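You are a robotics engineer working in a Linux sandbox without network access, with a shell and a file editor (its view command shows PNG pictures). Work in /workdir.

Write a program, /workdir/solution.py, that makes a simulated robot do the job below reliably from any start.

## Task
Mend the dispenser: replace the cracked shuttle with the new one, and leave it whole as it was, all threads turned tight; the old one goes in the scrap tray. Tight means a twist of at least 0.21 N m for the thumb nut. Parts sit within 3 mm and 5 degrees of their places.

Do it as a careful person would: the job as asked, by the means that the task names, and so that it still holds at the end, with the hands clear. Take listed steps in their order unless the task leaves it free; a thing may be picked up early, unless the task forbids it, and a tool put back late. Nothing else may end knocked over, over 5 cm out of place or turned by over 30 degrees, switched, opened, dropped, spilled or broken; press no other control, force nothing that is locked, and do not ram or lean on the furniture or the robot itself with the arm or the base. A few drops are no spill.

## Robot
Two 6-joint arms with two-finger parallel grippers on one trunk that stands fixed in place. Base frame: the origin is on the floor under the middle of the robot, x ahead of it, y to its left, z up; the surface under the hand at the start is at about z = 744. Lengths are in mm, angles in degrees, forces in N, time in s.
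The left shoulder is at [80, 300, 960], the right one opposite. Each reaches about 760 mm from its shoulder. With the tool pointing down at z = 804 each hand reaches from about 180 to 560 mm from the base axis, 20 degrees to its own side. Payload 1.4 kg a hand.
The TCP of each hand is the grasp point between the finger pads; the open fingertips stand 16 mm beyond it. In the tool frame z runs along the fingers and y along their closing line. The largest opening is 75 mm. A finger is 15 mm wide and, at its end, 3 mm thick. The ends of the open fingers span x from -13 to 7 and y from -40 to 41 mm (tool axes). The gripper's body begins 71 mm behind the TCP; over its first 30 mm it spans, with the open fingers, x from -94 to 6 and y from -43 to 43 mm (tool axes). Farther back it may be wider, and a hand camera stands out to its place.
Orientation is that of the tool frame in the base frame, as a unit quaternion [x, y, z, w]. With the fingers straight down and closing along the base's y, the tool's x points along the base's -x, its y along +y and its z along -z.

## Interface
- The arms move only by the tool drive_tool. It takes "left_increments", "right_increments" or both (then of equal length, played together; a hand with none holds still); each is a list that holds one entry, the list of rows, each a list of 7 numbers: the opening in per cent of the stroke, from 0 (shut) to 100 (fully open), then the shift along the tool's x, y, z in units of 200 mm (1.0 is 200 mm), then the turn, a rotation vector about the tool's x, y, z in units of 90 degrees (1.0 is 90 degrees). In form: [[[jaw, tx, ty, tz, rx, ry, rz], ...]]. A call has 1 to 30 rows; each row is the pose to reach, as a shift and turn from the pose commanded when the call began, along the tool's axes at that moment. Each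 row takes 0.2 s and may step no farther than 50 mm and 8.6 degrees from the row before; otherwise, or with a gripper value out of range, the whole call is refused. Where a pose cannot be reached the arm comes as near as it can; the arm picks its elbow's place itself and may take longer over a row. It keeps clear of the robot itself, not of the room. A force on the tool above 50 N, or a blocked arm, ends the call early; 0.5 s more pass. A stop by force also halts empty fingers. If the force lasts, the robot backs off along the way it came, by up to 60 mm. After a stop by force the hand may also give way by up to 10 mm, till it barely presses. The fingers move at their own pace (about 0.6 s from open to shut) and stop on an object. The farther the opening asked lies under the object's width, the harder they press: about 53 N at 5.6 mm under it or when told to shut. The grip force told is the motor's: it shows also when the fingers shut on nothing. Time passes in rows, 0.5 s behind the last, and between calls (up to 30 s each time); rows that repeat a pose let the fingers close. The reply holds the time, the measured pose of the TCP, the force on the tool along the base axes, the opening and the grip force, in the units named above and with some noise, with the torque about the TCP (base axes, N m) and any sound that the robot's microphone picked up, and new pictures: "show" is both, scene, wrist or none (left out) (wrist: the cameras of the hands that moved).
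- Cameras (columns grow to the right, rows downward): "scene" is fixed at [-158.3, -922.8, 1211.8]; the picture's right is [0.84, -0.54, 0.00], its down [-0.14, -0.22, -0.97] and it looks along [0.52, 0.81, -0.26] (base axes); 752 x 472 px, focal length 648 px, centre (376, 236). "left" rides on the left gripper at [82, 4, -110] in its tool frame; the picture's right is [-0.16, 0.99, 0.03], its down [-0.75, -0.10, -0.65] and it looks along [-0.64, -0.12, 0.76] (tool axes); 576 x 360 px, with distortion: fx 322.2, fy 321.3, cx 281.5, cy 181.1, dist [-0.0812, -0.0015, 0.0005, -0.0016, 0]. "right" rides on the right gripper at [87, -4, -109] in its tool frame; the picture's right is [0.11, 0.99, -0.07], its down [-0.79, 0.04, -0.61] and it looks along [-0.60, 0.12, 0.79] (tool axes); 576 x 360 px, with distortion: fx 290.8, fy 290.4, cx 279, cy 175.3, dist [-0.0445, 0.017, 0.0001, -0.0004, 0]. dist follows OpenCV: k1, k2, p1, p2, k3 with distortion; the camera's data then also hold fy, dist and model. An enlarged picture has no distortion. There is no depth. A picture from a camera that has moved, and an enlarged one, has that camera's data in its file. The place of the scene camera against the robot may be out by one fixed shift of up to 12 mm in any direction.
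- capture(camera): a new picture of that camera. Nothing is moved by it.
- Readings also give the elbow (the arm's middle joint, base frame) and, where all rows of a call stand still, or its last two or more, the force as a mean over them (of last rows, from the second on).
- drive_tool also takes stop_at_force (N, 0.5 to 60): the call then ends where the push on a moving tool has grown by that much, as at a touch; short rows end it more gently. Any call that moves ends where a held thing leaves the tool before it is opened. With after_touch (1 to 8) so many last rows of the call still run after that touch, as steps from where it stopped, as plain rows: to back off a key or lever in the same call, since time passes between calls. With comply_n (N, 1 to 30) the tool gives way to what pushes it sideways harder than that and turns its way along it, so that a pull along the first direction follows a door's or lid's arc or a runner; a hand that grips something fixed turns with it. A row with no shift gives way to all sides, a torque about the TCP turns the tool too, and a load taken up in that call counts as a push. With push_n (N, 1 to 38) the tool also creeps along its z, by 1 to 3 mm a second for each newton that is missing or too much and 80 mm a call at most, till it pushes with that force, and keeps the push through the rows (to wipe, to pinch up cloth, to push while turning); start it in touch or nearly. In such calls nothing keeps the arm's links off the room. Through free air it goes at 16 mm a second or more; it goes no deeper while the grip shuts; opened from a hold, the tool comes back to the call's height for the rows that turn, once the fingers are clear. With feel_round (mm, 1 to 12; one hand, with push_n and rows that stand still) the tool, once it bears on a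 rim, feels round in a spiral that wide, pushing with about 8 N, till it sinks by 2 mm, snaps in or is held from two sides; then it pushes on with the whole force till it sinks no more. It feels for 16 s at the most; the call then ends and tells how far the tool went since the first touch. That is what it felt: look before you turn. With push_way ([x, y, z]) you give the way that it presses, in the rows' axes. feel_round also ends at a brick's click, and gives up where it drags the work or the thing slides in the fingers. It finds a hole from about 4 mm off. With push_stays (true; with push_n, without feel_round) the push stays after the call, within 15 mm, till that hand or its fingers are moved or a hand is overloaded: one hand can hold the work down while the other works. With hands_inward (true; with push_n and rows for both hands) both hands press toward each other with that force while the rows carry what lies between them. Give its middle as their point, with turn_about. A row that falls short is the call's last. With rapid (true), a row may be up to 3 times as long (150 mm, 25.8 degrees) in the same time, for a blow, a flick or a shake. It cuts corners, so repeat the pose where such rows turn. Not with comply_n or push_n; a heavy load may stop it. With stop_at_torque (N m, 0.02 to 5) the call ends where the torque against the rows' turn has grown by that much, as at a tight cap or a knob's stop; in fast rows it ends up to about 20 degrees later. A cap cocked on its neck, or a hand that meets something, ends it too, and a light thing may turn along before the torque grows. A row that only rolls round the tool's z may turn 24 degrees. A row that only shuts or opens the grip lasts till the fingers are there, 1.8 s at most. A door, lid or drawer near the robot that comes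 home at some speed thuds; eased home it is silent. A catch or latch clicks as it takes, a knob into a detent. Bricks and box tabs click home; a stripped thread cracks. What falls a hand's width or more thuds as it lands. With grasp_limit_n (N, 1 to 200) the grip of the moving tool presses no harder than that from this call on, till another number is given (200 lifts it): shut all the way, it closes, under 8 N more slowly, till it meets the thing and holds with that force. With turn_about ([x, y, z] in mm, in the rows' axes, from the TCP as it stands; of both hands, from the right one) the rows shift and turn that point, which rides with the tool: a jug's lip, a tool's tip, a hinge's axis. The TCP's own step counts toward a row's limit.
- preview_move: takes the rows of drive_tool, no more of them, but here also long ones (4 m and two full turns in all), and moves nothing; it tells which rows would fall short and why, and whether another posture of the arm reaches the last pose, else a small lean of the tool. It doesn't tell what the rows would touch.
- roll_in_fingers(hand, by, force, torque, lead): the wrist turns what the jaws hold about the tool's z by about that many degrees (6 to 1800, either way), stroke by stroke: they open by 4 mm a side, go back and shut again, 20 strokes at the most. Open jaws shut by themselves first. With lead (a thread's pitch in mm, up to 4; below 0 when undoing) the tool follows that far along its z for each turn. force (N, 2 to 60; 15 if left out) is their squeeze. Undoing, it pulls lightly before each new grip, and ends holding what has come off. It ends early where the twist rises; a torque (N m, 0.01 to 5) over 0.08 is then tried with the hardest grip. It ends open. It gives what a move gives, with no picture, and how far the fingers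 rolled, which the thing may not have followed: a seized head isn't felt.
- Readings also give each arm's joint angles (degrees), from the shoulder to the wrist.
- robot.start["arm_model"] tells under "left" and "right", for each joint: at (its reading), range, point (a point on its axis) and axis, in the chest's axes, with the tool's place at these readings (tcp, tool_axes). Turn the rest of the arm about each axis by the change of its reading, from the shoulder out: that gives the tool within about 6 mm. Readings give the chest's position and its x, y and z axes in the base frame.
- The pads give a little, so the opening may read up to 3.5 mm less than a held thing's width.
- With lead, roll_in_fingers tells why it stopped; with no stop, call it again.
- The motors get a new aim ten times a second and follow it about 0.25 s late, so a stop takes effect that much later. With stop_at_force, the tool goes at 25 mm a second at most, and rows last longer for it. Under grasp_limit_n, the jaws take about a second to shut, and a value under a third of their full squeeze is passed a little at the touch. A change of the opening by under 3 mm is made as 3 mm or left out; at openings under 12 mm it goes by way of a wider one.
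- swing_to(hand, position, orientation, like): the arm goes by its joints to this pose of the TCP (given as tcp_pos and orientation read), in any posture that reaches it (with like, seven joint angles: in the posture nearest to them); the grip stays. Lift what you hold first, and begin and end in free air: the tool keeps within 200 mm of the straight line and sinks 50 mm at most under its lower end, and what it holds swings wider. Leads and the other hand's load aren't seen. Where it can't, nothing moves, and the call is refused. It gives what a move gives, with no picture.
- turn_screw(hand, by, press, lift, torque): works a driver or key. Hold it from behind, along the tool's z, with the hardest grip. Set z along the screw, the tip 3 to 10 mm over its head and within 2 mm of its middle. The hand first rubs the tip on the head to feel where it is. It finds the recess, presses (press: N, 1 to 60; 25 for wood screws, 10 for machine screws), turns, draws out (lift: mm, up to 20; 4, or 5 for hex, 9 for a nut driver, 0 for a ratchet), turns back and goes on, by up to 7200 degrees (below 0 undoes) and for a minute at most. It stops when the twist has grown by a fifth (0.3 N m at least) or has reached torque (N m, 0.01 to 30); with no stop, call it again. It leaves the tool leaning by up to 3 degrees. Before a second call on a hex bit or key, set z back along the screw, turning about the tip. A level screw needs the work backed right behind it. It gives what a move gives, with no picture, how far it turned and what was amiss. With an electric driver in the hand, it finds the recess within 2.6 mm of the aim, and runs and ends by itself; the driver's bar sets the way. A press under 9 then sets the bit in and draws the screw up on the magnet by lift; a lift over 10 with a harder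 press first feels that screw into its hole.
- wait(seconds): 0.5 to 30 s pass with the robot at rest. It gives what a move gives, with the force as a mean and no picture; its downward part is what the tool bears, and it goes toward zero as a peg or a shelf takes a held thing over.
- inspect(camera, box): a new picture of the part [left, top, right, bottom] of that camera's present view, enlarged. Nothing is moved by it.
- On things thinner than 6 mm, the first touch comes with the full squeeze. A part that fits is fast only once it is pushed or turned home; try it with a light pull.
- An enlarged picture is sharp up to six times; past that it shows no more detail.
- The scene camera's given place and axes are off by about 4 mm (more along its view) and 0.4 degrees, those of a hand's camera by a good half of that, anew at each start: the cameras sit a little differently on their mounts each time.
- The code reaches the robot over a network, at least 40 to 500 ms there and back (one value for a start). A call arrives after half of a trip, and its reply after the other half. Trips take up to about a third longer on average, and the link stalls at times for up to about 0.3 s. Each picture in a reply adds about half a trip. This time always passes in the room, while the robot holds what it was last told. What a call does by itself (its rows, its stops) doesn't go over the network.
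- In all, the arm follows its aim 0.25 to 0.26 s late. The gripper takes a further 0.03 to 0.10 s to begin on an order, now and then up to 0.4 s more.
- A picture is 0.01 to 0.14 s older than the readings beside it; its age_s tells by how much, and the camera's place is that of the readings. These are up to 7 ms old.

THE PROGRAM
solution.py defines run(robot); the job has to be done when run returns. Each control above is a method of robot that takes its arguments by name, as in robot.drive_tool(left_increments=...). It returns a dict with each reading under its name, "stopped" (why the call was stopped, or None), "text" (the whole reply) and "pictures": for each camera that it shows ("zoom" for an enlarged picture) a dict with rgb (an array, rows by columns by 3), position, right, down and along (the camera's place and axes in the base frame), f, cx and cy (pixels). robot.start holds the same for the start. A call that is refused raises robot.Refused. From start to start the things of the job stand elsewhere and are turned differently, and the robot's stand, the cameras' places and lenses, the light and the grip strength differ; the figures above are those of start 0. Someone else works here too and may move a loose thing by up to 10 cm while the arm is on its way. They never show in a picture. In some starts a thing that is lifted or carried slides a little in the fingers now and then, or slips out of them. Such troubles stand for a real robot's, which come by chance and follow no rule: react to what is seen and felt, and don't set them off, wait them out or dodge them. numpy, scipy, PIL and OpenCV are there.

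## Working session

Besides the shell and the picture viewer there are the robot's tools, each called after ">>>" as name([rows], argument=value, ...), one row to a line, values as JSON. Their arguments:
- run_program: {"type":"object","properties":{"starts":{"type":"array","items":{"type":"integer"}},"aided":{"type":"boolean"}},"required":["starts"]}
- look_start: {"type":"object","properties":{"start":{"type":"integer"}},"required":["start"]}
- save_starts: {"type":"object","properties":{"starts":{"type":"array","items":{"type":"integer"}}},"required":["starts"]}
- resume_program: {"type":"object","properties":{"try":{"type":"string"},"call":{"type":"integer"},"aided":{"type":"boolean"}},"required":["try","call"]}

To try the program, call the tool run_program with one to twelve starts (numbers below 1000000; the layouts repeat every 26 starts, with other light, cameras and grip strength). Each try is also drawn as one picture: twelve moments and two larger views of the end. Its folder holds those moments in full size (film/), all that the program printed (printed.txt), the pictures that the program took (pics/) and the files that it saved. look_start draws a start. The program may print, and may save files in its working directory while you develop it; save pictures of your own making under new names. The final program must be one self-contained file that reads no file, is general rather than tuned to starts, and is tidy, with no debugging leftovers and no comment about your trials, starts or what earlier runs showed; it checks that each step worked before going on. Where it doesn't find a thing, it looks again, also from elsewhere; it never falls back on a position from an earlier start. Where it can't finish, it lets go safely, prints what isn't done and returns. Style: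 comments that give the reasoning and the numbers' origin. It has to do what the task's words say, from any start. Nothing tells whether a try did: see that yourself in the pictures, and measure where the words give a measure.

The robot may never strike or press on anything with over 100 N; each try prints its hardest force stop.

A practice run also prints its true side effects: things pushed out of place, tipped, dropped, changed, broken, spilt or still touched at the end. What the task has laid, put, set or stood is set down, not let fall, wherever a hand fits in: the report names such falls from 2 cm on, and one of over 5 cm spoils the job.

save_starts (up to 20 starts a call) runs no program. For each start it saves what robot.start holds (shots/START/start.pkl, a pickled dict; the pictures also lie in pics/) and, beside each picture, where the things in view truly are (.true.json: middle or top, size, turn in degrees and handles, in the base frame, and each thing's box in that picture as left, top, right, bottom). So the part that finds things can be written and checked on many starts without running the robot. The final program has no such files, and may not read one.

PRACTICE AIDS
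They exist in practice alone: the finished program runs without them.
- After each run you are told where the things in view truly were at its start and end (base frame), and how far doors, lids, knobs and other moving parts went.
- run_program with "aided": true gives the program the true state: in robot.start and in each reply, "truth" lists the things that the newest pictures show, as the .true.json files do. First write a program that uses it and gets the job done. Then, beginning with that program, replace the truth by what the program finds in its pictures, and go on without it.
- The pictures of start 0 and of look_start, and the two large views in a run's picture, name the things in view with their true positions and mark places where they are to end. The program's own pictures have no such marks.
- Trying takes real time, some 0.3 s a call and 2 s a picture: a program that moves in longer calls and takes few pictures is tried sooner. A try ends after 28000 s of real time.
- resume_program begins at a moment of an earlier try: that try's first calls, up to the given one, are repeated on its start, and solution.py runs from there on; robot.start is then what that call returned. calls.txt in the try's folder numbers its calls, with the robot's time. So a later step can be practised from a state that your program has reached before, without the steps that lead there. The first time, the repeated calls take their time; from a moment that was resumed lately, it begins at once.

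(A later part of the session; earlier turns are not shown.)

```bash
cd /workdir && cat lib/c_vision.py lib/d_arm.py
```

```text
# ---------------------------------------------------------------------------
# Pictures, and fitting shapes to their edges
# ---------------------------------------------------------------------------

class View:
    """A picture with its lens. `camera` is its pose, `clear` marks the pixels that no hand covers."""

    def __init__(self, picture):
        self.rgb = np.asarray(picture["rgb"], np.uint8)
        u, _, vt = np.linalg.svd(np.array([picture["right"], picture["down"], picture["along"]], float).T)
        self.camera = pose(u @ vt, picture["position"])
        self.focal = np.array([picture["f"], picture.get("fy", picture["f"])], float)
        self.centre = np.array([picture["cx"], picture["cy"]], float) - 0.5  # to pixel indices
        self.lens = np.array(picture.get("dist", np.zeros(5)), float)
        self.height, self.width = self.rgb.shape[:2]
        self.clear = np.ones((self.height, self.width), np.uint8)
        # The square root lets edges in shadow count about as much as lit ones.
        self.tone = 16 * np.sqrt(cv2.GaussianBlur(self.rgb.astype(np.float32), (0, 0), 0.6) + 10)

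    def project(self, points):
        p = apply(inv(self.camera), points)
        x, y = (p[..., k] / np.maximum(p[..., 2], 1.) for k in (0, 1))
        k1, k2, p1, p2, k3 = self.lens
        r = np.minimum(x * x + y * y, 2.)  # the lens formula folds back outside the picture
        g = 1 + r * (k1 + r * (k2 + r * k3))
        xy = np.clip(x * y, -1, 1)
        return np.stack([x * g + 2 * p1 * xy + p2 * (r + 2 * np.minimum(x * x, 2)),
                         y * g + 2 * p2 * xy + p1 * (r + 2 * np.minimum(y * y, 2))], -1) * self.focal + self.centre

    def rays(self, pixels):
        K = np.array([[self.focal[0], 0, self.centre[0]], [0, self.focal[1], self.centre[1]], [0, 0, 1]])
        xy = cv2.undistortPoints(np.array(pixels, float).reshape(-1, 1, 2), K, self.lens).reshape(-1, 2)
        rays = np.c_[xy, np.ones(len(xy))] @ self.camera[:3, :3].T
        return rays / np.linalg.norm(rays, axis=1)[:, None]

    def on_level(self, pixels, z):
        """Where the pixels' rays meet a level plane (very far off if they don't)."""
        rays, eye = self.rays(pixels), self.camera[:3, 3]
        return eye + rays * ((z - eye[2]) / np.minimum(rays[:, 2], -1e-3))[:, None]

    def paint(self, mask, corners, value):
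        """Fill the outline of a convex block into a mask."""
        corners = corners[apply(inv(self.camera), corners)[:, 2] > 5]
        if len(corners) > 2:
            cv2.fillConvexPoly(mask, cv2.convexHull(np.round(self.project(corners)).astype(np.int32)), value)

    def sees(self, pixels):
        inside = (pixels > 3).all(-1) & (pixels < [self.width - 4, self.height - 4]).all(-1)
        at = np.round(pixels[inside]).astype(int)
        inside[inside] = self.clear[at[:, 1], at[:, 0]] > 0
        return inside

    def across(self, points, directions):
        """Pixels of edge points, and the unit normals of the edges there."""
        pixels = self.project(points)
        along = self.project(points + 0.2 * directions) - pixels
        along /= np.maximum(np.linalg.norm(along, axis=1), 1e-9)[:, None]
        return pixels, np.c_[-along[:, 1], along[:, 0]]

    def profiles(self, pixels, normals, reach):
        """The colours across edge points, every half pixel, averaged a little along the edges."""
        steps = np.arange(-reach - 1, reach + 1.01, 0.5)
        line = pixels[:, None] + steps[:, None] * normals[:, None]
        along = (normals[:, ::-1] * [1, -1])[:, None]
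        return steps, sum(cv2.remap(self.tone, (line + a * along).astype(np.float32), None, cv2.INTER_CUBIC,
                                    borderMode=cv2.BORDER_REPLICATE) for a in (-1.5, 0, 1.5)) / 3

    def edges_near(self, pixels, normals, reach):
        """Distance and strength of the four strongest edges within reach of each point."""
        steps, colours = self.profiles(pixels, normals, reach)
        change = colours[:, 2:] - colours[:, :-2]
        grey = change.mean(2, keepdims=True)
        return peaks(steps[1:-1], np.sqrt(grey[..., 0] ** 2 + 1.5 * ((change - grey) ** 2).sum(2)), 4)

    def edges(self):
        return edge_field(self.tone) * self.clear[..., None]

    def cover(self, bodies, margin):
        """The pixels that placed bodies, [(body, pose)], cover, and a margin around them."""
        mask = np.zeros_like(self.clear)
        for body, T in bodies:
            for block in body.blocks():
                self.paint(mask, apply(T, block), 1)
        return cv2.dilate(mask, np.ones((2 * margin + 1,) * 2)) > 0

    def coloured(self, colour):
        hue, spread, strength = colour
        smooth = cv2.GaussianBlur(self.rgb.astype(np.float32) / 255, (0, 0), 1.)
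        h, s, v = cv2.split(cv2.cvtColor(smooth, cv2.COLOR_RGB2HSV))
        return (np.abs(wrap(h - hue)) < spread) & (s > strength) & (v > 0.13) & (self.clear > 0)


def edge_field(tone):
    """For each pixel, (cos, sin) of twice the gradient's angle, fading to 0 where there is no edge."""
    smooth = cv2.GaussianBlur(tone, (0, 0), 1.)
    gx, gy = cv2.Sobel(smooth, -1, 1, 0) / 8, cv2.Sobel(smooth, -1, 0, 1) / 8
    xx, xy, yy = (gx * gx).sum(2), (gx * gy).sum(2), (gy * gy).sum(2)
    # Dividing by the strongest gradient nearby keeps the ridges narrow.
    scale = 1 / (cv2.dilate(xx + yy, np.ones((5, 5))) + 12)
    return cv2.GaussianBlur(np.dstack([(xx - yy) * scale, 2 * xy * scale]), (0, 0), 1.3)


def peaks(steps, strength, count):
    """The highest peaks in each row, placed between the samples by a parabola. Under 2 is grain."""
    a, b, c = strength[:, :-2], strength[:, 1:-1], strength[:, 2:]
    height = np.where((b > a) & (b >= c) & (b > 2), b, 0)
    place = steps[1:-1] + np.clip(0.25 * (a - c) / np.minimum(a - 2 * b + c, -1e-6), -0.5, 0.5)
    best = np.argsort(-height, 1)[:, :count]
    return np.take_along_axis(place, best, 1), np.take_along_axis(height, best, 1)


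def doubled(normals):
    return np.c_[normals[:, 0] ** 2 - normals[:, 1] ** 2, 2 * normals[:, 0] * normals[:, 1]]


def outline(view, bodies, others=(), gap=3.):
    """Points, pixels and normals of the edges of placed bodies, [(body, pose)], that a view should show."""
    eye = view.camera[:3, 3]
    found = [(T, *body.edges(apply(inv(T), eye), gap / view.focal[0])) for body, T in bodies]
    points = np.vstack([apply(T, p) for T, p, _ in found])
    pixels, normals = view.across(points, np.vstack([d @ T[:3, :3].T for T, _, d in found]))
    keep = view.sees(pixels)
    # A body is shrunk a hair so as not to hide its own edges.
    for group, grow in ((bodies, -0.15), (others, -0.15)):
        for body, T in group:
            keep[keep] = ~body.hides(apply(inv(T), eye), apply(inv(T), points[keep]), grow)
    return points[keep], pixels[keep], normals[keep]


def slide(view, bodies, others, reach):
    """Slide an outline over the picture; returns the shift in space at which it matches best, and how well."""
    points, pixels, normals = outline(view, bodies, others, 4.)
    if len(pixels) < 10:
        return np.eye(4), 0.
    field = np.pad(view.edges, ((reach, reach), (reach, reach), (0, 0)))
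    side = 2 * reach + 1
    match = sum(field[v:v + side, u:u + side] @ d
                for (u, v), d in zip(np.round(pixels).astype(int), doubled(normals).astype(np.float32)))
    row, column = np.unravel_index(match.argmax(), match.shape)
    depth = np.median(apply(inv(view.camera), points)[:, 2])
    way = view.camera[:3, :2] @ (np.array([column - reach, row - reach]) / view.focal) * depth
    return shift(*way), match.max() / (len(pixels) + 20)


def fit(views, bodies, T, doubt, others=(), pivot=None, reaches=(8, 5, 3, 2, 1.5), guess=None):
    """Move the frame T, which carries bodies [(body, pose in T)], until their edges lie on the pictures'.

    doubt: how far T may be off (three shifts, and three turns about the pivot, in its own axes).
    Returns the new T and the share of edge points that found an edge within a pixel.
    """
    pivot = T[:3, 3] if pivot is None else pivot
    start, T, share = T, T if guess is None else guess, 0.
    moved = np.r_[apply(T @ inv(start), pivot) - pivot, offset(start, T)[3:]]
    axes = np.kron(np.eye(2), start[:3, :3])
    stiffness = axes / np.square(doubt) @ axes.T
    for reach in reaches:
        rates, places, heights = [], [], []
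        for view in views:
            points, pixels, normals = outline(view, [(b, T @ P) for b, P in bodies], others)
            if len(points):
                rate = np.stack([((view.project(points + 0.1 * e) - pixels) * normals).sum(1)
                                 for e in np.eye(3)], 1) * 10
                rates.append(np.c_[rate, np.radians(np.cross(points - pivot - moved[:3], rate))])
                place, height = view.edges_near(pixels, normals, reach)
                places.append(place)
                heights.append(np.minimum(height, 15))
        if sum(map(len, rates)) < 12:
            return T, 0.
        J, place, height = np.vstack(rates), np.vstack(places), np.vstack(heights)
        step = np.zeros(6)
        # Each point is drawn to all edges near it, less and less widely, so that stray edges lose their pull.
        for width in np.maximum(0.5 * reach * 0.85 ** np.arange(6), 0.5):
            miss = place - (J @ step)[:, None]
            pull = height * np.exp(-0.5 * (miss / width) ** 2)
            total = pull.sum(1) + 1e-9
            # Neighbouring points err alike, so about six of them count as one measurement.
            weight = total / (total + 3) / (6 * width ** 2)
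            step += np.linalg.solve(J.T @ (J * weight[:, None]) + stiffness,
                                    J.T @ (weight * (pull * miss).sum(1) / total) - stiffness @ (moved + step))
        moved += step
        T = nudged(start, moved, pivot)
        share = float(((np.abs(place - (J @ step)[:, None]) < 1) & (height > 3)).any(1).mean())
    return T, share


def search(views, bodies, T, doubt, others=(), pivot=None, reach=30, scale=1., guess=None):
    """fit() from several first guesses, since parallel edges can trap a single one.

    reach: how many pixels the outline may be off in the first view; scale: its enlargement.
    """
    def attempt(first, reaches=(7 * scale, 4 * scale, 2.5 * scale)):
        return fit(views, bodies, T, doubt, others, pivot, reaches, first)

    guess = T if guess is None else guess
    moved = slide(views[0], [(b, guess @ P) for b, P in bodies], others, reach)[0] @ guess
    best = max(attempt(guess), attempt(moved), key=lambda found: found[1])
    # The distance is what a picture tells least well.
    away = 0.02 * (apply(best[0], bodies[0][0].starts.mean(0)) - views[0].camera[:3, 3])
    best = max([best] + [attempt(shift(*sign * away) @ best[0]) for sign in (-1, 1)], key=lambda found: found[1])
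    return attempt(best[0], (4 * scale, 2.5 * scale, 2, 1.5))
# ---------------------------------------------------------------------------
# An arm with its hand and camera
# ---------------------------------------------------------------------------

STROKE = 75.
# A finger's outline as its own camera sees it (tool axes, y counted from the pad): up the outer
# edge, over the tip and down the pad's far edge.
FINGER = np.array([[6, 19.85, -42], [5.95, 7.45, -12.4], [5.85, 2.6, 15], [5, 0.15, 15.15],
                   [-5, 0, 14.8], [-17.15, 0, 1.3], [-34.6, 1.2, -17.9], [-53, 2.2, -39.9]])
# The same finger as convex blocks, each between two cross-sections (z, far x, thickness).
FINGER_SECTIONS = [(15.5, -5, 2.7), (-12.4, -30, 7.5), (-40, -54, 20), (-54, -97, 25), (-72, -97, 27)]
# A finger as balls (x, y from the pad, z, radius); likewise the gripper's body, its motor and the camera's stalk.
FINGER_BALLS = np.array([(x, r, z, r) for z, r, xs in [
    (14, 1.5, (4.5, -3.5)), (8, 2, (4, -9)), (1, 2.5, (3.5, -5, -14.5)), (-12, 3.7, (2, -12, -26)),
    (-26, 6.5, (-1, -18, -35)), (-42, 10, (-4, -25, -46)), (-60, 12, (-6, -30, -52, -72))] for x in xs]
    + [(-91, 18, -58, 7)])
BODY_BALLS = np.array([(x, y, -86, 16) for x in (-9, -44, -79) for y in (-40, -13, 13, 40)]
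                      + [(-44, 0, -125, 30), (-44, 0, -160, 32)] + [(x, 0, -128, 12) for x in (10, 35, 60)], float)
# The corner of the fingertip that is lowest when the hand is tilted.
TIP = np.array([6., 0., 15.5])
# Degrees that a joint yields for each N mm, from its lag against the torque reading (80 and 10 N m/rad).
SOFTNESS = np.degrees(1 / np.array([80e3, 80e3, 80e3, 10e3, 10e3, 10e3]))
# Friction holds a joint up to half a degree off its command. A tremor of twice that frees it.
TREMOR = np.array([0.9, 1., -1.4, 1., 1., 1.])
UP = np.array([0., 0., 1.])


def hand_at(point, heading, tilt):
    """The tool pose that has the fingertip's lowest corner at a point."""
    R = hand_axes(heading, tilt)
    return pose(R, np.asarray(point, float) - R @ TIP)


class Arm:
    """Moves a hand to true poses: the readings are corrected by joint offsets and by the last look."""

    def __init__(self, link, side):
        self.link, self.side = link, side
        self.linkage = Linkage(link.start, side)
        self.offsets = np.zeros(6)    # true joint angles less read ones
        self.residue = np.zeros(6)    # what the last look showed beyond that
        self.trim = np.zeros(6)       # what is added to the joints' command against sag
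        self.commanded = self.reading()
        self.opening = STROKE
        self.way_out = None           # the shift that brings the hand out from among things
        self.given_mount = inv(self.reading()) @ View(link.start["pictures"][side]).camera
        self.mount = self.given_mount

    def reading(self):
        state = self.link.state
        return pose(Rotation.from_quat(state[self.side + "_orientation"]).as_matrix(), state[self.side + "_tcp_pos"])

    def width(self):
        return self.link.state[self.side + "_gripper_width"]

    def angles(self):
        return self.linkage.angles(self.reading())

    def pose_at(self, q):
        return nudged(self.linkage.tool(q + self.offsets), self.residue)

    def angles_for(self, T):
        return self.linkage.angles(nudged(T, -self.residue)) - self.offsets

    def where(self):
        """The true pose of the tool."""
        return self.pose_at(self.angles())

    def correct(self, true_pose):
        self.residue = offset(self.linkage.tool(self.angles() + self.offsets), true_pose)

    def slack(self, T):
        return self.linkage.slack(self.angles_for(T))

    def hand_blocks(self):
        """Convex blocks, in tool axes, that cover the fingers and the gripper's body."""
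        half = self.width() / 2
        blocks = [np.array([[x, side * (half + y), z] for z, far, thick in pair for x in (6, far) for y in (0, thick)])
                  for side in (-1, 1) for pair in zip(FINGER_SECTIONS, FINGER_SECTIONS[1:])]
        wide = max(half + 27, 45)
        return blocks + [np.array(list(itertools.product((8, -94), (-wide, wide), (-68, -100))))]

    def balls(self, q, opening):
        """Middles and radii of balls that cover the arm in a posture, the fingers' first."""
        shoulder, elbow, wrist, hub, tool = self.linkage.frames(q + self.offsets)
        finger = FINGER_BALLS + [0, opening / 2, 0, 0]
        hand = np.vstack([finger, finger * [1, -1, 1, 1], BODY_BALLS, np.r_[apply(self.mount, [0, 0, -12]), 18]])
        steps = np.linspace(0.2, 1, 6)[:, None]
        links = np.vstack([a[:3, 3] + steps * (b - a)[:3, 3] for a, b in ((shoulder, elbow), (elbow, wrist))]
                          + [apply(hub, [[0, 0, 0], [-62, 0, 0]])])[2:]
        return np.vstack([apply(tool, hand[:, :3]), links]) + self.residue[:3], np.r_[hand[:, 3], [34] * len(links)]

    def play(self, postures, openings=None, **options):
        """Run through postures, one a row. Returns whether a stop that was asked for ended them."""
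        openings = [self.opening] * len(postures) if openings is None else openings
        for first in range(0, len(postures), 30):
            poses = [self.linkage.tool(np.clip(q, *(self.linkage.limits + [1, -1]).T)) for q in postures[first:][:30]]
            steps = [inv(self.commanded) @ T for T in poses]
            rows = [np.r_[100 * opening / STROKE, step[:3, 3] / 200, rotvec(step) / 90].tolist()
                    for step, opening in zip(steps, openings[first:])]
            reply = self.link.call("drive_tool", **{self.side + "_increments": [rows]}, **(options or {"rapid": True}))
            self.commanded, self.opening = poses[-1], openings[first + len(rows) - 1]
            if reply["stopped"] or "short by" in reply["text"]:
                self.relax()
                if options:
                    return True
                raise Trouble(f"the {self.side} arm stopped: {reply['stopped'] or 'it fell short'}")
        return False

    def relax(self):
        """Command the pose that is read. The arm stops pressing, and its command is known exactly again."""
        self.commanded = self.reading()
        with contextlib.suppress(Trouble):
            self.link.call("swing_to", hand=self.side, position=self.commanded[:3, 3].tolist(),
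                           orientation=Rotation.from_matrix(self.commanded[:3, :3]).as_quat().tolist(),
                           like=list(self.link.state[self.side + "_joint angles"]))

    def levers(self, T, point):
        """How far a point that rides with the tool at T moves for a radian of each joint."""
        q, local = self.angles_for(T), apply(inv(T), point)
        return np.array([apply(self.pose_at(q + 0.01 * e), local) - point for e in np.eye(6)]) / math.radians(0.01)

    def pressing(self, T, force=None, point=None):
        """The command under which the soft joints come to rest at T while the tool presses with a force.

        Merely commanding a pose beyond would press sideways too, since the wrist yields much more one way.
        """
        q = self.angles_for(T)
        if self.linkage.slack(q) < -3:
            raise Trouble(f"the {self.side} arm can't reach {T[:3, 3].round()}")
        if force is None:
            return q + self.trim
        return q + self.trim + SOFTNESS * (self.levers(T, T[:3, 3] if point is None else point) @ force)

    def line(self, q, step):
        """Postures along the tool's straight line from the present command, one for each row."""
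        way = offset(self.commanded, self.linkage.tool(q))
        count = max(1, math.ceil(max(norm(way[:3]) / step, norm(way[3:]) / 10)))
        return [self.linkage.angles(nudged(self.commanded, way * k / count)) for k in range(1, count + 1)]

    def move(self, goal, step=15.):
        self.play(self.line(self.pressing(goal), step))

    def glide(self, goal, step=8., force=None, point=None, tremor=0.9):
        """Move with a tremor that fades at the end. Returns the shift that is still missing."""
        postures = self.line(self.pressing(goal, force, point), step)
        sizes = tremor * np.r_[np.ones(len(postures)), 0.85, 0.7, 0.55, 0.4, 0]
        postures += postures[-1:] * 5
        self.play([q + TREMOR * size * (-1) ** (len(sizes) - k) for k, (q, size) in enumerate(zip(postures, sizes))])
        log('  glide miss', offset(self.where(), goal))  #DBG
        return (goal - self.where())[:3, 3]

    def settle(self, goal, tolerance=1.5):
        """Glide to a pose in free air, and trim the command until the readings show it reached."""
        for _ in range(4):
            if norm(self.glide(goal, 10.)) < tolerance:
                return
            self.trim = np.clip(self.trim + 0.8 * (self.angles_for(goal) - self.angles()), -1.5, 1.5)
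        if norm((goal - self.where())[:3, 3]) > 3 * tolerance:
            raise Trouble(f"the {self.side} hand does not get to its aim")

    def grip(self, opening):
        self.opening = opening
        self.play([self.linkage.angles(self.commanded)])

    def release(self, opening):
        """Stop pressing first, or the hand would jump as the fingers open."""
        self.play([self.angles()] * 2, [self.opening, opening])

    def leave(self):
        if self.way_out is not None:
            way, self.way_out = self.way_out, None
            self.move(shift(*way) @ self.where())

    def holds(self, width):
        """Whether the fingers are shut on something this wide. The pads give by up to 3.5 mm."""
        return self.opening == 0 and width - 6 < self.width() < width + 2.5

    def twist(self, point):
        """Torque on the tool about the upright through a point (N m, anticlockwise from above)."""
        force, torque = (self.link.state[self.side + key] for key in ("_ft_force", "_ft_torque"))
        return torque[2] + np.cross(self.where()[:3, 3] - point, force)[2] / 1000

    def picture(self, around=None, span=None):
        """A picture of the hand's camera; enlarged to a height of `span` mm around a point if given."""
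        camera = self.where() @ self.mount
        if around is None:
            view = View(self.link.call("capture", camera=self.side)["pictures"][self.side])
        else:
            whole = View(self.link.start["pictures"][self.side])
            whole.camera = camera
            size = np.array([whole.width, whole.height])
            part = np.clip(span * whole.focal[1] / norm(around - camera[:3, 3]) / whole.height, 1 / 6, 0.95)
            corner = np.clip(whole.project(around) - size * part / 2, 0, size * (1 - part))
            box = [int(v) for v in np.r_[corner, corner + size * part]]
            view = View(self.link.call("inspect", camera=self.side, box=box)["pictures"]["zoom"])
        view.camera = camera
        for block in self.hand_blocks():
            view.paint(view.clear, apply(self.where(), block), 0)
        view.clear = cv2.erode(view.clear, np.ones((5, 5)))
        return view

    def learn_mount(self, shots):
        """Find where the camera truly sits on the hand, from the outline of the black fingers.

        shots: [(view, opening)]. The camera's given place is good to about 2 mm, its axes to 0.2 degrees.
        """
        counts = (18, 12, 3, 4, 8, 10, 10)
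        edge = np.repeat(np.arange(7), counts)
        spans = np.diff(FINGER, axis=0)[edge]
        points = FINGER[edge] + np.concatenate([(np.arange(n) + 0.5) / n for n in counts])[:, None] * spans
        spans /= np.linalg.norm(spans, axis=1)[:, None]
        mirror, error, share = np.array([1, -1, 1]), np.zeros(3), 0.
        for reach in (16, 12, 9, 6, 4, 3, 2, 2):
            rates, misses = [], []
            for view, opening in shots:
                placed, view.camera = view.camera, shift(*error) @ self.given_mount
                both = points + [0, opening / 2, 0]
                both = np.vstack([both, both * mirror])
                pixels, normals = view.across(both, np.vstack([spans, -spans * mirror]))
                steps, colours = view.profiles(pixels, normals, reach)
                grey = (colours.mean(2) / 16) ** 2
                # The finger's edge is the steepest rise out of the dark, going outward.
                rise = grey[:, 2:] - grey[:, :-2]
                place, height = peaks(steps[1:-1], rise * (cv2.erode(grey, np.ones((1, 9)))[:, 1:-1] < 85), 1)
                found = (height[:, 0] > 6) & (pixels > 3).all(1) & (pixels < [view.width - 4, view.height - 4]).all(1)
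                rates.append(np.stack([((view.project(both - 0.1 * e) - pixels) * normals).sum(1)
                                       for e in np.eye(3)], 1)[found] * 10)
                misses.append(place[found, 0])
                view.camera = placed
            J, miss = np.vstack(rates), np.concatenate(misses)
            weight = 3 / reach ** 2 / (1 + (miss / (0.3 * reach)) ** 2) ** 2
            error += np.linalg.solve(J.T @ (J * weight[:, None]) + np.eye(3) / 4, J.T @ (weight * miss) - error / 4)
            share = (np.abs(miss) < 0.7).sum() / (2 * len(points) * len(shots))
        log('mount', self.side, error, share)  #DBG
        self.mount = shift(*error) @ self.given_mount
        return share > 0.5


class Link:
    """The robot's controls, with the newest readings kept at hand."""

    def __init__(self, robot):
        self.robot, self.start, self.state = robot, robot.start, robot.start

    def call(self, control, **arguments):
        try:
            reply = getattr(self.robot, control)(**arguments)
        except self.robot.Refused as refusal:
            raise Trouble(f"{control} was refused: {refusal}") from refusal
        record(control, arguments, reply)  #DBG
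        if "left_tcp_pos" in reply:
            self.state = reply
        return reply
```

```bash
cd /workdir && cat lib/e_room.py lib/f_find.py
```

```text
# ---------------------------------------------------------------------------
# Keeping clear of things
# ---------------------------------------------------------------------------

# The robot's beam, with the mast and the two shoulders on it, as the scene camera shows them.
STAND = Body([Prism(rect(-140, 160, -440, 440), 795, 860), Prism(disc(40, -40), 860, 1600)]
             + [Prism(disc(52, 80, y), 860, 1020) for y in (-300, 300)])


class Room:
    """What an arm has to keep clear of: the things, the table, the stand, and the other arm's balls if given."""

    def __init__(self, arm, other, things, table):
        self.arm, self.other, self.table = arm, other, table
        self.load = np.vstack([np.zeros((0, 3))] + [apply(t.local, t.body.dots) for t in things if t.carrier is arm])
        placed = [t.placed() for t in things if t.carrier is not arm] + [(STAND, np.eye(4))]
        blocks = [(inv(T), block) for body, T in placed for block in body.blocks()]
        self.into = np.array([T for T, _ in blocks])
        low, high = (np.array([end(block, 0) for _, block in blocks]) for end in (np.min, np.max))
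        # A round block is a line with a radius, any other is a box.
        self.radius = np.array([(len(block) == 64) * np.ptp(block[:, 0]) / 2 for _, block in blocks])[:, None]
        self.middle, self.half = (high + low) / 2, (high - low) / 2 - self.radius * [1, 1, 0]

    def gaps(self, points):
        """Each point's distance from the nearest block."""
        local = points @ self.into[:, :3, :3].transpose(0, 2, 1) + (self.into[:, :3, 3] - self.middle)[:, None]
        out = np.abs(local) - self.half[:, None]
        flat = np.linalg.norm(np.maximum(out[..., :2], 0), axis=2) + np.minimum(out[..., :2].max(2), 0) - self.radius
        inside = np.minimum(np.maximum(flat, out[..., 2]), 0)
        return (np.hypot(np.maximum(flat, 0), np.maximum(out[..., 2], 0)) + inside).min(0)

    def clearance(self, q, opening, working=False):
        """The smallest gap around the arm and its load. At work, fingers and load may come close to things."""
        points, radii = self.arm.balls(q, opening)
        if len(self.load):
            points = np.vstack([apply(self.arm.pose_at(q), self.load), points])
            radii = np.r_[np.zeros(len(self.load)), radii]
        gaps, heights = self.gaps(points) - radii, points[:, 2] - radii - self.table
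        if working:
            near = len(self.load) + 2 * len(FINGER_BALLS)
            gaps[:near] *= 2
            heights[:near] += 50
        if self.other:
            gaps = np.minimum(gaps, (cdist(points, self.other[0]) - self.other[1]).min(1) - radii)
        return min(gaps.min(), heights.min())

    def merit(self, poses, opening):
        """How well the arm can work at all these poses: 1 or more with ease, 0 or less not at all."""
        merit = 1.5
        for q in map(self.arm.angles_for, poses):
            merit = min(merit, self.arm.linkage.slack(q) / 10)
            if merit <= 0:
                break
            merit = min(merit, self.clearance(q, opening, True) / 20)
        return merit

    def path(self, goal, opening):
        """Postures, one a row, by which the joints get from their present command to the goal's."""
        linkage = self.arm.linkage
        ends = [linkage.angles(self.arm.commanded), self.arm.pressing(goal)]

        def between(stops, step, turn):
            postures = []
            for a, b in zip(stops, stops[1:]):
                poses = [linkage.tool(a + (b - a) * t) for t in np.linspace(0, 1, 5)]
                ways = np.array([offset(S, T) for S, T in zip(poses, poses[1:])]) / np.repeat([step, turn], 3)
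                count = max(1, math.ceil(4 * np.linalg.norm(ways.reshape(-1, 3), axis=1).max()))
                postures += [a + (b - a) * k / count for k in range(1, count + 1)]
            return postures

        def detour(q, up, back):
            T = linkage.tool(q)
            aside = linkage.angles(shift(*(up * UP - back * about(2, q[0])[:, 0])) @ T)
            return np.clip(aside, linkage.limits[:, 0] + [8, 8, 25, 8, 8, 8], linkage.limits[:, 1] - 8)

        def routes():
            yield ends
            sizes = itertools.product((0, 40, 90, 160), (0, 40, 90, 160), (15, 70))
            for first, second, back in sorted(sizes, key=sum):
                yield [ends[0], detour(ends[0], first, back), detour(ends[1], second, back), ends[1]]
            dice = np.random.default_rng(0)
            for _ in range(120):
                vias = [detour(q + dice.normal(0, [8, 4, 4, 15, 15, 15]), *dice.uniform(0, [160, 80])) for q in ends]
                yield [ends[0]] + vias + [ends[1]]

        # The joints trail their command by up to some 15 mm on the way, hence 25 mm where that can be had.
        wanted = min([25] + [self.clearance(q, opening) - 2 for q in ends])
        best, best_gap = None, min(wanted, 6) - 1
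        for stops in routes():
            gap = wanted
            for q in between(stops, 15., 6.):
                gap = min(gap, self.clearance(q, opening))
                if gap <= best_gap:
                    break
            if gap > best_gap:
                best, best_gap = stops, gap
            if gap >= wanted:
                break
        if best is None:
            raise Trouble(f"the {self.arm.side} arm has no free way")
        log('path', len(best), best_gap, wanted)  #DBG
        return between(best, 30., 12.)
# ---------------------------------------------------------------------------
# Finding things anywhere in a picture
# ---------------------------------------------------------------------------

# Hue, how far the cameras' colour casts may shift it, and least saturation.
RED, TEAL, STRAW, BRASS = (346, 28, 0.33), (175, 35, 0.5), (50, 18, 0.25), (42, 20, 0.45)
# A map of the table within the arms' reach: rows go along x, columns along y.
CELL = 2.
MAP = np.dstack(np.mgrid[200:900:CELL, -560:560:CELL])


def patches(view, mask, level):
    """The larger patches of a mask, as rectangles on a level within reach: (middle, direction, length, width)."""
    count, labels, stats, _ = cv2.connectedComponentsWithStats(cv2.dilate(mask.astype(np.uint8), np.ones((5, 5))))
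    for label in sorted(range(1, count), key=lambda n: -stats[n, cv2.CC_STAT_AREA])[:12]:
        pixels = np.argwhere((labels == label) & mask)[:, ::-1]
        if len(pixels) > 30:
            points = view.on_level(pixels[::len(pixels) // 2000 + 1], level)
            middle, sides, angle = cv2.minAreaRect(points[:, :2].astype(np.float32))
            if (MAP[0, 0] < middle).all() and (middle < MAP[-1, -1]).all():
                yield np.array(middle), angle + 90 * (sides[0] < sides[1]), max(sides), min(sides)


def find(view, bodies, guesses, doubt, others, colour=None, reach=24):
    """The best fit from several rough guesses, and its share of matching edges.

    The first of the bodies has to be well in view, and to show the colour if one is given.
    """
    ranked = []
    for T in guesses:
        step, match = slide(view, [(b, T @ P) for b, P in bodies], others, reach)
        ranked.append((match, T, step @ T))
    best = None, 0.
    for _, T, guess in sorted(ranked, key=lambda entry: -entry[0])[:5]:
        T, share = search([view], bodies, T, doubt, others, reach=8, guess=guess)
        dots = apply(T @ bodies[0][1], bodies[0][0].dots)
        dots += 0.2 * (dots.mean(0) - dots)
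        shown = view.sees(view.project(dots))
        for body, P in others:
            shown &= ~body.hides(apply(inv(P), view.camera[:3, 3]), apply(inv(P), dots), 0.)
        columns, rows = np.round(view.project(dots[shown])).astype(int).T
        if share > best[1] and shown.mean() > 0.4 and (not colour or view.coloured(colour)[rows, columns].mean() > 0.3):
            best = T, share
    return best


def from_above(view, image, level):
    """An image of a view, laid out on the map as if all it shows were on one level."""
    pixels = view.project(np.dstack([MAP, np.full(MAP.shape[:2], level)]))
    return cv2.remap(image.astype(np.float32), pixels.astype(np.float32), None, cv2.INTER_LINEAR)


def on_map(chart, points):
    cells = np.clip(np.round((points[..., :2] - MAP[0, 0]) / CELL).astype(int), 0, np.array(MAP.shape[:2]) - 1)
    return chart[cells[..., 0], cells[..., 1]]


def find_tray(view, others, table):
    """The tray shows the same rectangle, about 110 by 170 mm, on the level of its rim and of its floor.

    Returns its pose, its half width and half length, and how well its weakest side matches.
    """
    shown = (view.clear > 0) & ~view.cover(others, 3) & ~view.coloured((0, 181, 0.55))
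    field = 0
    for level, weight in ((TRAY_RIM, 0.6), (TRAY_FLOOR / 2, 0.4)):
        known = cv2.erode(from_above(view, shown, table + level), np.ones((5, 5)))[..., None]
        field += weight * np.dstack([edge_field(from_above(view, view.tone, table + level)) * known, 1 - known])
    best, side = (None, None, 0.), 640
    for angle in range(0, 180, 3):
        warp = cv2.getRotationMatrix2D((MAP.shape[1] / 2, MAP.shape[0] / 2), angle, 1.)
        warp[:, 2] += (side - np.array(MAP.shape[1::-1])) / 2
        cosine, sine, hidden = cv2.split(cv2.warpAffine(field, warp, (side, side)))
        across = cosine * math.cos(math.radians(2 * angle)) + sine * math.sin(math.radians(2 * angle))
        pairs = []
        for axis, strength, run, halves in ((1, across, (1, 74), range(24, 31)), (0, -across, (46, 1), range(37, 47))):
            # A hidden stretch counts as a faint edge.
            lines = cv2.blur(strength + 0.18 * hidden, run)
            pairs.append([cv2.min(np.roll(lines, half, axis), np.roll(lines, -half, axis)) for half in halves])
        long_sides, ends = (functools.reduce(cv2.max, pair) for pair in pairs)
        _, match, _, (column, row) = cv2.minMaxLoc((long_sides + ends + 2 * cv2.min(long_sides, ends)) / 4)
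        if match > best[2]:
            y, x = cv2.invertAffineTransform(warp) @ [column, row, 1]
            halves = [CELL * (least + np.argmax([p[row, column] for p in pair])) for pair, least in zip(pairs, (24, 37))]
            best = upright(np.r_[MAP[0, 0] + CELL * np.array([x, y]), table], 90 - angle), halves, match
    return best


def chart_table(views, bodies, table):
    """Two maps: how far the table goes on from each place, and how far it is to what stands behind it."""
    things = np.ones(MAP.shape[:2], np.uint8)
    for body, T in bodies:
        corners = (apply(T, body.starts)[:, 1::-1] - MAP[0, 0, ::-1]) / CELL
        cv2.fillConvexPoly(things, cv2.convexHull(corners.astype(np.int32)), 0)
    apart = CELL * cv2.distanceTransform(things, cv2.DIST_L2, 3)
    votes = np.zeros(MAP.shape[:2])
    for view in views:
        shown = (view.clear > 0) & ~view.cover(bodies, 6) & (view.rgb.min(2) < 235)
        seen = (from_above(view, shown, table) > 0.99) & (apart > 12)
        near = seen & (apart < 40)
        if near.sum() > 1000:
            # Bare table has the tint of what lies around the things, and no edge parts it from there.
            tone = from_above(view, cv2.GaussianBlur(view.tone, (0, 0), 1.5), table) + 1
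            tint = tone / tone.sum(2, keepdims=True)
            alike = np.linalg.norm(tint - np.median(tint[near], 0), axis=2) < 0.015
            plain = from_above(view, np.linalg.norm(view.edges, axis=2), table) < 0.17
            count, labels = cv2.connectedComponents((seen & alike & plain).astype(np.uint8), connectivity=4)
            joined = np.bincount(labels[near], minlength=count) > 150
            votes += seen * np.where(joined[labels] & (labels > 0), 1, -1)
    bare = (votes > 0) | (apart <= 12)
    behind = (votes < 0) & (apart > 55) & (np.cumsum(bare, 0) * CELL > 50)
    standing = cv2.morphologyEx(behind.astype(np.uint8), cv2.MORPH_OPEN, np.ones((15, 15)))
    bare = cv2.morphologyEx(bare.astype(np.uint8), cv2.MORPH_CLOSE, np.ones((11, 11)))
    bare |= binary_fill_holes(bare) & (apart < 55)  # the things' shadows
    return (CELL * cv2.distanceTransform(np.pad(bare[1:-1, 1:-1], 1), cv2.DIST_L2, 3),
            CELL * cv2.distanceTransform(1 - standing, cv2.DIST_L2, 3))
```

```bash
cd /workdir && cat lib/g_scene.py
```

```text
# ---------------------------------------------------------------------------
# What the robot believes, and how it keeps that true by looking
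# ---------------------------------------------------------------------------

# A shape that lies on its thing finds 0.65 to 0.95 of its edges; a stray fit finds under 0.45.
MATCH = 0.52


class Scene:
    def __init__(self, robot):
        self.link = Link(robot)
        self.arms = [Arm(self.link, side) for side in ("left", "right")]
        self.base = Thing("dispenser")
        self.hopper = Thing("hopper", self.base, np.eye(4))
        self.top = Thing("top plate", self.hopper, np.eye(4))
        self.nuts = [Thing("thumb nut", self.base, colour=BRASS) for _ in range(2)]
        self.old = Thing("cracked shuttle", self.base, colour=STRAW)
        self.new = Thing("new shuttle", colour=TEAL)
        self.tray = Thing("scrap tray")
        self.things = [self.base, self.hopper, self.top, *self.nuts, self.old, self.new, self.tray]
        self.table = 744.  # the robot's data give this to a centimetre; calibrate() measures it
        self.size = self.table_room = self.back_room = None
        self.resize(1.)

    def resize(self, size):
        self.size, parts = size, Parts(size)
        self.base.body, self.hopper.body, self.top.body = parts.base, parts.hopper, parts.top
        self.hopper.width = PLATE_WIDTH * size
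        for nut, x in zip(self.nuts, (-ROD_X, ROD_X)):
            nut.body, nut.width, nut.local = parts.nut, NUT_WIDTH * size, shift(x * size, 0, NUT_SEAT * size)
        for shuttle in (self.old, self.new):
            shuttle.body, shuttle.width = parts.shuttle, SHUTTLE_WIDTH * size
        self.old.local = shift(z=CHANNEL_FLOOR * size)

    def at(self, x=0., y=0., z=0.):
        """The frame of a landmark on the dispenser."""
        return self.base.where() @ shift(x * self.size, y * self.size, z * self.size)

    def other(self, arm):
        return self.arms[arm is self.arms[0]]

    def placed(self, *besides):
        return [t.placed() for t in self.things if t.known() and t not in besides]

    def room(self, arm, *besides, alone=False):
        other = self.other(arm)
        return Room(arm, None if alone else other.balls(other.angles(), other.width()),
                    [t for t in self.things if t.known() and t not in besides], self.table)

    # ---- going about ----

    def go(self, arm, goal, opening=None):
        """Travel through free air."""
        arm.leave()
        if norm((goal - arm.where())[:3, 3]) > 120:
            arm.residue, arm.trim = np.zeros(6), np.zeros(6)
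        arm.opening = arm.opening if opening is None else opening
        arm.play(self.room(arm).path(goal, max(arm.opening, arm.width())))
        if norm((goal - arm.where())[:3, 3]) > 25:
            arm.relax()
            raise Trouble(f"something holds the {arm.side} arm up")

    def stand_by(self, arm):
        """Fold the arm, out of the other one's way and with the fingers over anything on the table."""
        heading = math.copysign(25, arm.linkage.root[1])
        spot = arm.linkage.root + 210 * about(2, heading)[:, 0]
        goal = hand_at((*spot[:2], self.table + 270), heading, 10)
        if norm((goal - arm.where())[:3, 3]) > 30:
            self.go(arm, goal)

    def face(self, arm, point, turn, tilt, distance):
        """Look between the open fingertips at a place, from as nearly that side and distance as the arm can."""
        room, azimuth, eye = self.room(arm), bearing(point - arm.linkage.root), arm.mount[:3, 3]
        for part, farther, flatter in itertools.product((1, 0.75, 0.5, 0.25), (0, 50, 120), (0, 10, 20, 30)):
            R = hand_axes(azimuth + part * turn, tilt + flatter)
            goal = pose(R, point - R @ (eye + (TIP - eye) * (distance + farther) / norm(TIP - eye)))
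            if arm.slack(goal) > 6 and room.clearance(arm.angles_for(goal), STROKE) > 28:
                self.go(arm, goal, STROKE)
                return True
        return False

    # ---- looking ----

    def picture(self, arm, *enlarged):
        view, other = arm.picture(*enlarged), self.other(arm)
        keep_view(view)  #DBG
        points, radii = other.balls(other.angles(), other.width())
        for pixel, radius, depth in zip(view.project(points), radii, apply(inv(view.camera), points)[:, 2]):
            if depth > 2 * radius:
                cv2.circle(view.clear, pixel.astype(int).tolist(), int((radius + 3) * view.focal[0] / depth), 0, -1)
        return view

    def overviews(self, arms):
        """Pictures of the table from high up, one place after another. The fingers hide another part in each."""
        for (x, y, heading), opening in zip([(300, 230, -25), (300, 230, 5), (370, 130, -45), (330, 130, -5),
                                             (260, 330, -10), (300, 230, 35)], itertools.cycle((STROKE, 15))):
            for arm in arms:
                side = np.sign(arm.linkage.root[1])
                goals = [hand_at((x, side * y, self.table + 275), side * heading, tilt) for tilt in (5, 12, 20, 30)]
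                self.go(arm, max(goals, key=lambda goal: min(arm.slack(goal), 3)), opening)
                yield arm, self.picture(arm)

    def spot_dispenser(self, view):
        frame = self.base.local
        self.base.local = np.eye(4)
        bodies = [t.placed() for t in self.things if t.known() and isinstance(t.carrier, Thing) or t is self.base]
        self.base.local = frame
        guesses = [upright((*middle, self.table), direction + turn)
                   for middle, direction, length, width in patches(view, view.coloured(RED), self.table + NUT_SEAT)
                   if 60 < length < 200 and 20 < width < 110 for turn in range(0, 360, 15)]
        if frame is not None:
            # The camera may be rolled by some degrees, and nearer or farther than it is read.
            middle = apply(frame, 80 * UP)
            ray = middle - view.camera[:3, 3]
            guesses += [nudged(frame, np.r_[farther * ray, roll * ray / norm(ray)], middle)
                        for farther in (-0.05, 0, 0.05) for roll in (-6, -3, 0, 3, 6)]
        return find(view, bodies, guesses, (20, 20, 20, 4, 4, 10), [], reach=50)

    def spot(self, view, thing):
        """Where a view shows a loose thing, and how well; for the tray also its body."""
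        others = self.placed(thing)
        if thing is self.tray:
            return self.spot_tray(view, others)
        mask = view.coloured(thing.colour)
        if thing in self.nuts:
            mask &= ~view.cover([t.placed() for t in (*self.nuts, self.old) if t is not thing and t.known()], 2)
            levels = self.table + self.size * np.array([0, 9.8, GUIDE_SEAT, 74.6, NUT_SEAT])  # all it can lie on
            guesses = [shift(*middle, z) for z in levels for middle, _, length, _ in patches(view, mask, z + 12)
                       if 15 < length < 60]
            doubt = (8, 8, 2, 1, 1, 0.01)
        else:
            if thing is self.old:
                mask &= ~view.cover([t.placed() for t in (self.base, *self.nuts) if t.known()], 2)
            guesses = [upright((*middle, self.table), direction + turn)
                       for middle, direction, length, width in patches(view, mask, self.table + 15)
                       if 60 < length < 240 and 15 < width < 110 for turn in (-90, 90)]
            doubt = (15, 15, 4, 1.5, 1.5, 10)
        return *find(view, [(thing.body, np.eye(4))], guesses, doubt, others, thing.colour), thing.body

    def spot_tray(self, view, others):
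        """Find the tray's rectangle, then let its three measures creep to where most edges match."""
        T, halves, match = find_tray(view, others, self.table)
        if match < 0.2:
            return None, 0., None

        def attempt(measures):
            return *fit([view], [(tray_body(*measures), np.eye(4))], T, (5, 5, 1, 0.7, 0.7, 3), others), measures

        best = attempt(np.r_[halves, TRAY_RIM])
        for step, e in itertools.product((3, 1.5, 1.5, 0.7), np.eye(3)):
            T = best[0]
            best = max([best] + [attempt(best[2] + sign * step * e) for sign in (-1, 1)], key=lambda found: found[1])
        log('tray', match, halves, best[1], best[2], best[0][:3, 3], bearing(best[0][:3, 0]))  #DBG
        return best[0], min(best[1], 2.2 * match), tray_body(*best[2])

    def note(self, thing, views):
        """Take a loose thing's place from the view that shows it best. Returns whether any does."""
        T, share, body = max((self.spot(view, thing) for view in views), key=lambda found: found[1])
        log('note', thing.name, share, T if T is None else (T[:3, 3], bearing(T[:3, 0])))  #DBG
        if share > MATCH + 0.08:
            thing.body = body
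            thing.put(upright(T[:3, 3], bearing(T[:3, 0])))
        elif share > MATCH - 0.1:
            thing.last_seen = T
        return share > MATCH + 0.08

    def seek(self, thing):
        """Look for a thing: where it was last, then all over the table, then with the scene camera."""
        arms = [arm for arm in self.arms if not any(t.carrier is arm for t in self.things)]

        def from_close_by():
            if thing.known():
                thing.lose()
            if thing.last_seen is None:
                return False
            point, thing.last_seen = thing.last_seen[:3, 3] * [1, 1, 0.5] + self.table / 2 * UP, None
            for arm in sorted(arms, key=lambda a: norm(point - a.linkage.root)):
                self.stand_by(self.other(arm))
                for turn in (0, 55, -55):
                    if self.face(arm, point, turn, 0, 340) and self.note(thing, [self.picture(arm)]):
                        return True
            return False

        def scene_view():
            yield None, View(self.link.call("capture", camera="scene")["pictures"]["scene"])

        if not from_close_by():
            for _, view in itertools.chain(self.overviews(arms), scene_view()):
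                self.note(thing, [view])
                if from_close_by():
                    return
            raise Trouble(f"the {thing.name} is nowhere to be seen")

    def look(self, arm, *enlarged):
        """Take a picture, and an enlarged one if asked, and correct the hand's pose by the dispenser in them."""
        views = [self.picture(arm)] + ([self.picture(arm, *enlarged)] if enlarged else [])
        fixed = [self.base] + [self.hopper, self.top] * (self.hopper.carrier is self.base)
        place, tool = self.base.where(), arm.where()
        bodies, others = [(t.body, inv(place) @ t.where()) for t in fixed], self.placed(*fixed)
        T, share = search(views[:1], bodies, place, (5, 5, 5, 1, 1, 2), others, tool[:3, 3])
        if share < MATCH + 0.08:
            T, share = max((T, share), self.spot_dispenser(views[0]), key=lambda found: found[1])
        if share < MATCH:
            overlay('lost', views[0], [(b, T @ P) for b, P in bodies]); log('look lost', share)  #DBG
            raise Trouble("the dispenser isn't seen where it was")
        if enlarged:
            T = fit(views, bodies, T, (1, 1, 1, 0.5, 0.5, 0.5), others, tool[:3, 3], (5, 3, 2))[0]
        # Small differences are the arm's; larger ones mean that the dispenser has moved.
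        arm.residue = np.zeros(6)
        seen = arm.where() @ inv(tool) @ T
        now = upright((*apply(seen, 100 * UP)[:2], place[2, 3]), bearing(seen[:3, 0]))
        moved = np.linalg.norm(offset(place, now).reshape(2, 3), axis=1)
        if (moved > [5, 2]).any() and self.other(arm).way_out is None:
            self.base.put(now)
        arm.correct(self.base.where() @ inv(T) @ tool)
        for view in views:
            view.camera = arm.where() @ arm.mount
        log('look', arm.side, share, 'res', arm.residue, 'moved', moved)  #DBG
        if (np.linalg.norm(offset(place, T).reshape(2, 3), axis=1) > [20, 10]).any():
            raise Trouble("the dispenser has moved")
        return views

    def refine(self, views, thing, doubt, pivot=None):
        """Fit a thing near where it is believed to be, going by the last view first. Returns whether it is there."""
        scale = views[-1].focal[0] / views[0].focal[0]
        T, share = search(views[::-1], [(thing.body, np.eye(4))], thing.where(), doubt, self.placed(thing), pivot,
                          int(3 * min(doubt[:2]) * scale) + 1, math.sqrt(scale))
        log('refine', thing.name, share, offset(np.eye(4), inv(thing.where()) @ T))  #DBG
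        overlay(thing.name[:3], views[-1], [(thing.body, T)], self.placed(thing))  #DBG
        if share > MATCH - 0.1:
            thing.put(T, thing.carrier)
        return share > MATCH - 0.1

    # ---- the first look round ----

    def calibrate(self, sightings):
        """Fit the joints' offsets and the dispenser's place and size to sightings of it.

        A sighting is (arm, read angles, the dispenser's pose before the camera if it were of size 1).
        The offsets are a few degrees, the size within some percent, the table within a centimetre.
        """
        def misses(x):
            middle = shift(z=100)
            place, rows = upright(x[12:15], x[15]) @ middle, [x[:12] / 2.5, [(x[14] - 744) / 10, (x[16] - 1) / 0.05]]
            for arm, q, T in sightings:
                first = 6 * self.arms.index(arm)
                seen = arm.linkage.tool(q + x[first:first + 6]) @ arm.mount @ pose(T[:3, :3], x[16] * T[:3, 3])
                rows.append(offset(place, seen @ middle) / [1, 1, 1, 0.25, 0.25, 0.25] * 300 / norm(T[:3, 3]))
            return np.concatenate(rows)

        place = self.base.where()
        result = least_squares(misses, np.r_[np.zeros(12), place[:3, 3], bearing(place[:3, 0]), 1], x_scale="jac")
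        for arm, offsets in zip(self.arms, result.x[:12].reshape(2, 6)):
            arm.offsets = offsets
        self.base.put(upright(result.x[12:15], result.x[15]))
        self.table = result.x[14]
        self.resize(result.x[16])
        log('calib', result.x[:16], round(result.x[16] * 1000), 'worst', np.abs(result.fun).max())  #DBG
        return np.abs(result.fun).max()

    def survey(self):
        """Find the dispenser, measure it and the arms against each other, and find the other things."""
        for arm in self.arms:
            arm.relax()
            T = arm.where()
            if T[2, 3] < self.table + 240:
                arm.move(pose(T[:3, :3] @ about(1, -12), (*T[:2, 3], self.table + 250)), 30)
        self.base.local = self.new.local = self.tray.local = None
        overviews = ((arm, arm.angles(), arm.width(), view) for arm, view in self.overviews(self.arms))
        shots = list(itertools.islice(overviews, 4))
        for arm in self.arms:
            first = View(self.link.start["pictures"][arm.side]), self.link.start[arm.side + "_gripper_width"]
            arm.learn_mount([first] + [(view, width) for a, _, width, view in shots if a is arm])
        sightings = []

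        def sight(arm, q, view):
            view.camera = arm.pose_at(q) @ arm.mount
            T, share = self.spot_dispenser(view)
            log('sight', arm.side, share)  #DBG
            if share > MATCH + 0.08:
                self.base.put(T)
                T = inv(view.camera) @ T
                sightings.append((arm, q, pose(T[:3, :3], T[:3, 3] / self.size)))
                if self.calibrate(sightings) > 8:
                    raise Trouble("the pictures disagree on where the dispenser stands")

        for arm, q, _, view in shots:
            sight(arm, q, view)
        while not sightings:
            shots.append(next(overviews, None))
            if shots[-1] is None:
                raise Trouble("the dispenser is nowhere to be seen")
            sight(*shots[-1][:2], shots[-1][3])
        for arm in self.arms[::-1]:
            self.stand_by(self.other(arm))
            for turn, tilt, distance in ((0, 5, 400), (-50, 15, 300), (0, 35, 300), (50, 15, 300), (0, 5, 270)):
                if self.face(arm, self.at(z=95)[:3, 3], turn, tilt, distance):
                    shots.append((arm, arm.angles(), arm.width(), self.picture(arm)))
                    sight(arm, arm.angles(), shots[-1][3])
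            if sum(a is arm for a, _, _ in sightings) < 3:
                raise Trouble(f"the {arm.side} camera doesn't show the dispenser well enough")
        views = [view for *_, view in shots]
        for arm, q, _, view in shots:
            view.camera = arm.pose_at(q) @ arm.mount
        self.kept = (sightings, [(a, q, w, View.__new__(View)) for a, q, w, v in shots]); [k[3].__dict__.update({a: b for a, b in v.__dict__.items() if a not in ('tone', 'edges')}) for k, v in zip(self.kept[1], views)]  #DBG
        if not self.note(self.new, views):
            self.seek(self.new)
        self.note(self.tray, views[:4])
        self.seek(self.tray)
        self.table_room, self.back_room = chart_table(views, self.placed(), self.table)
```

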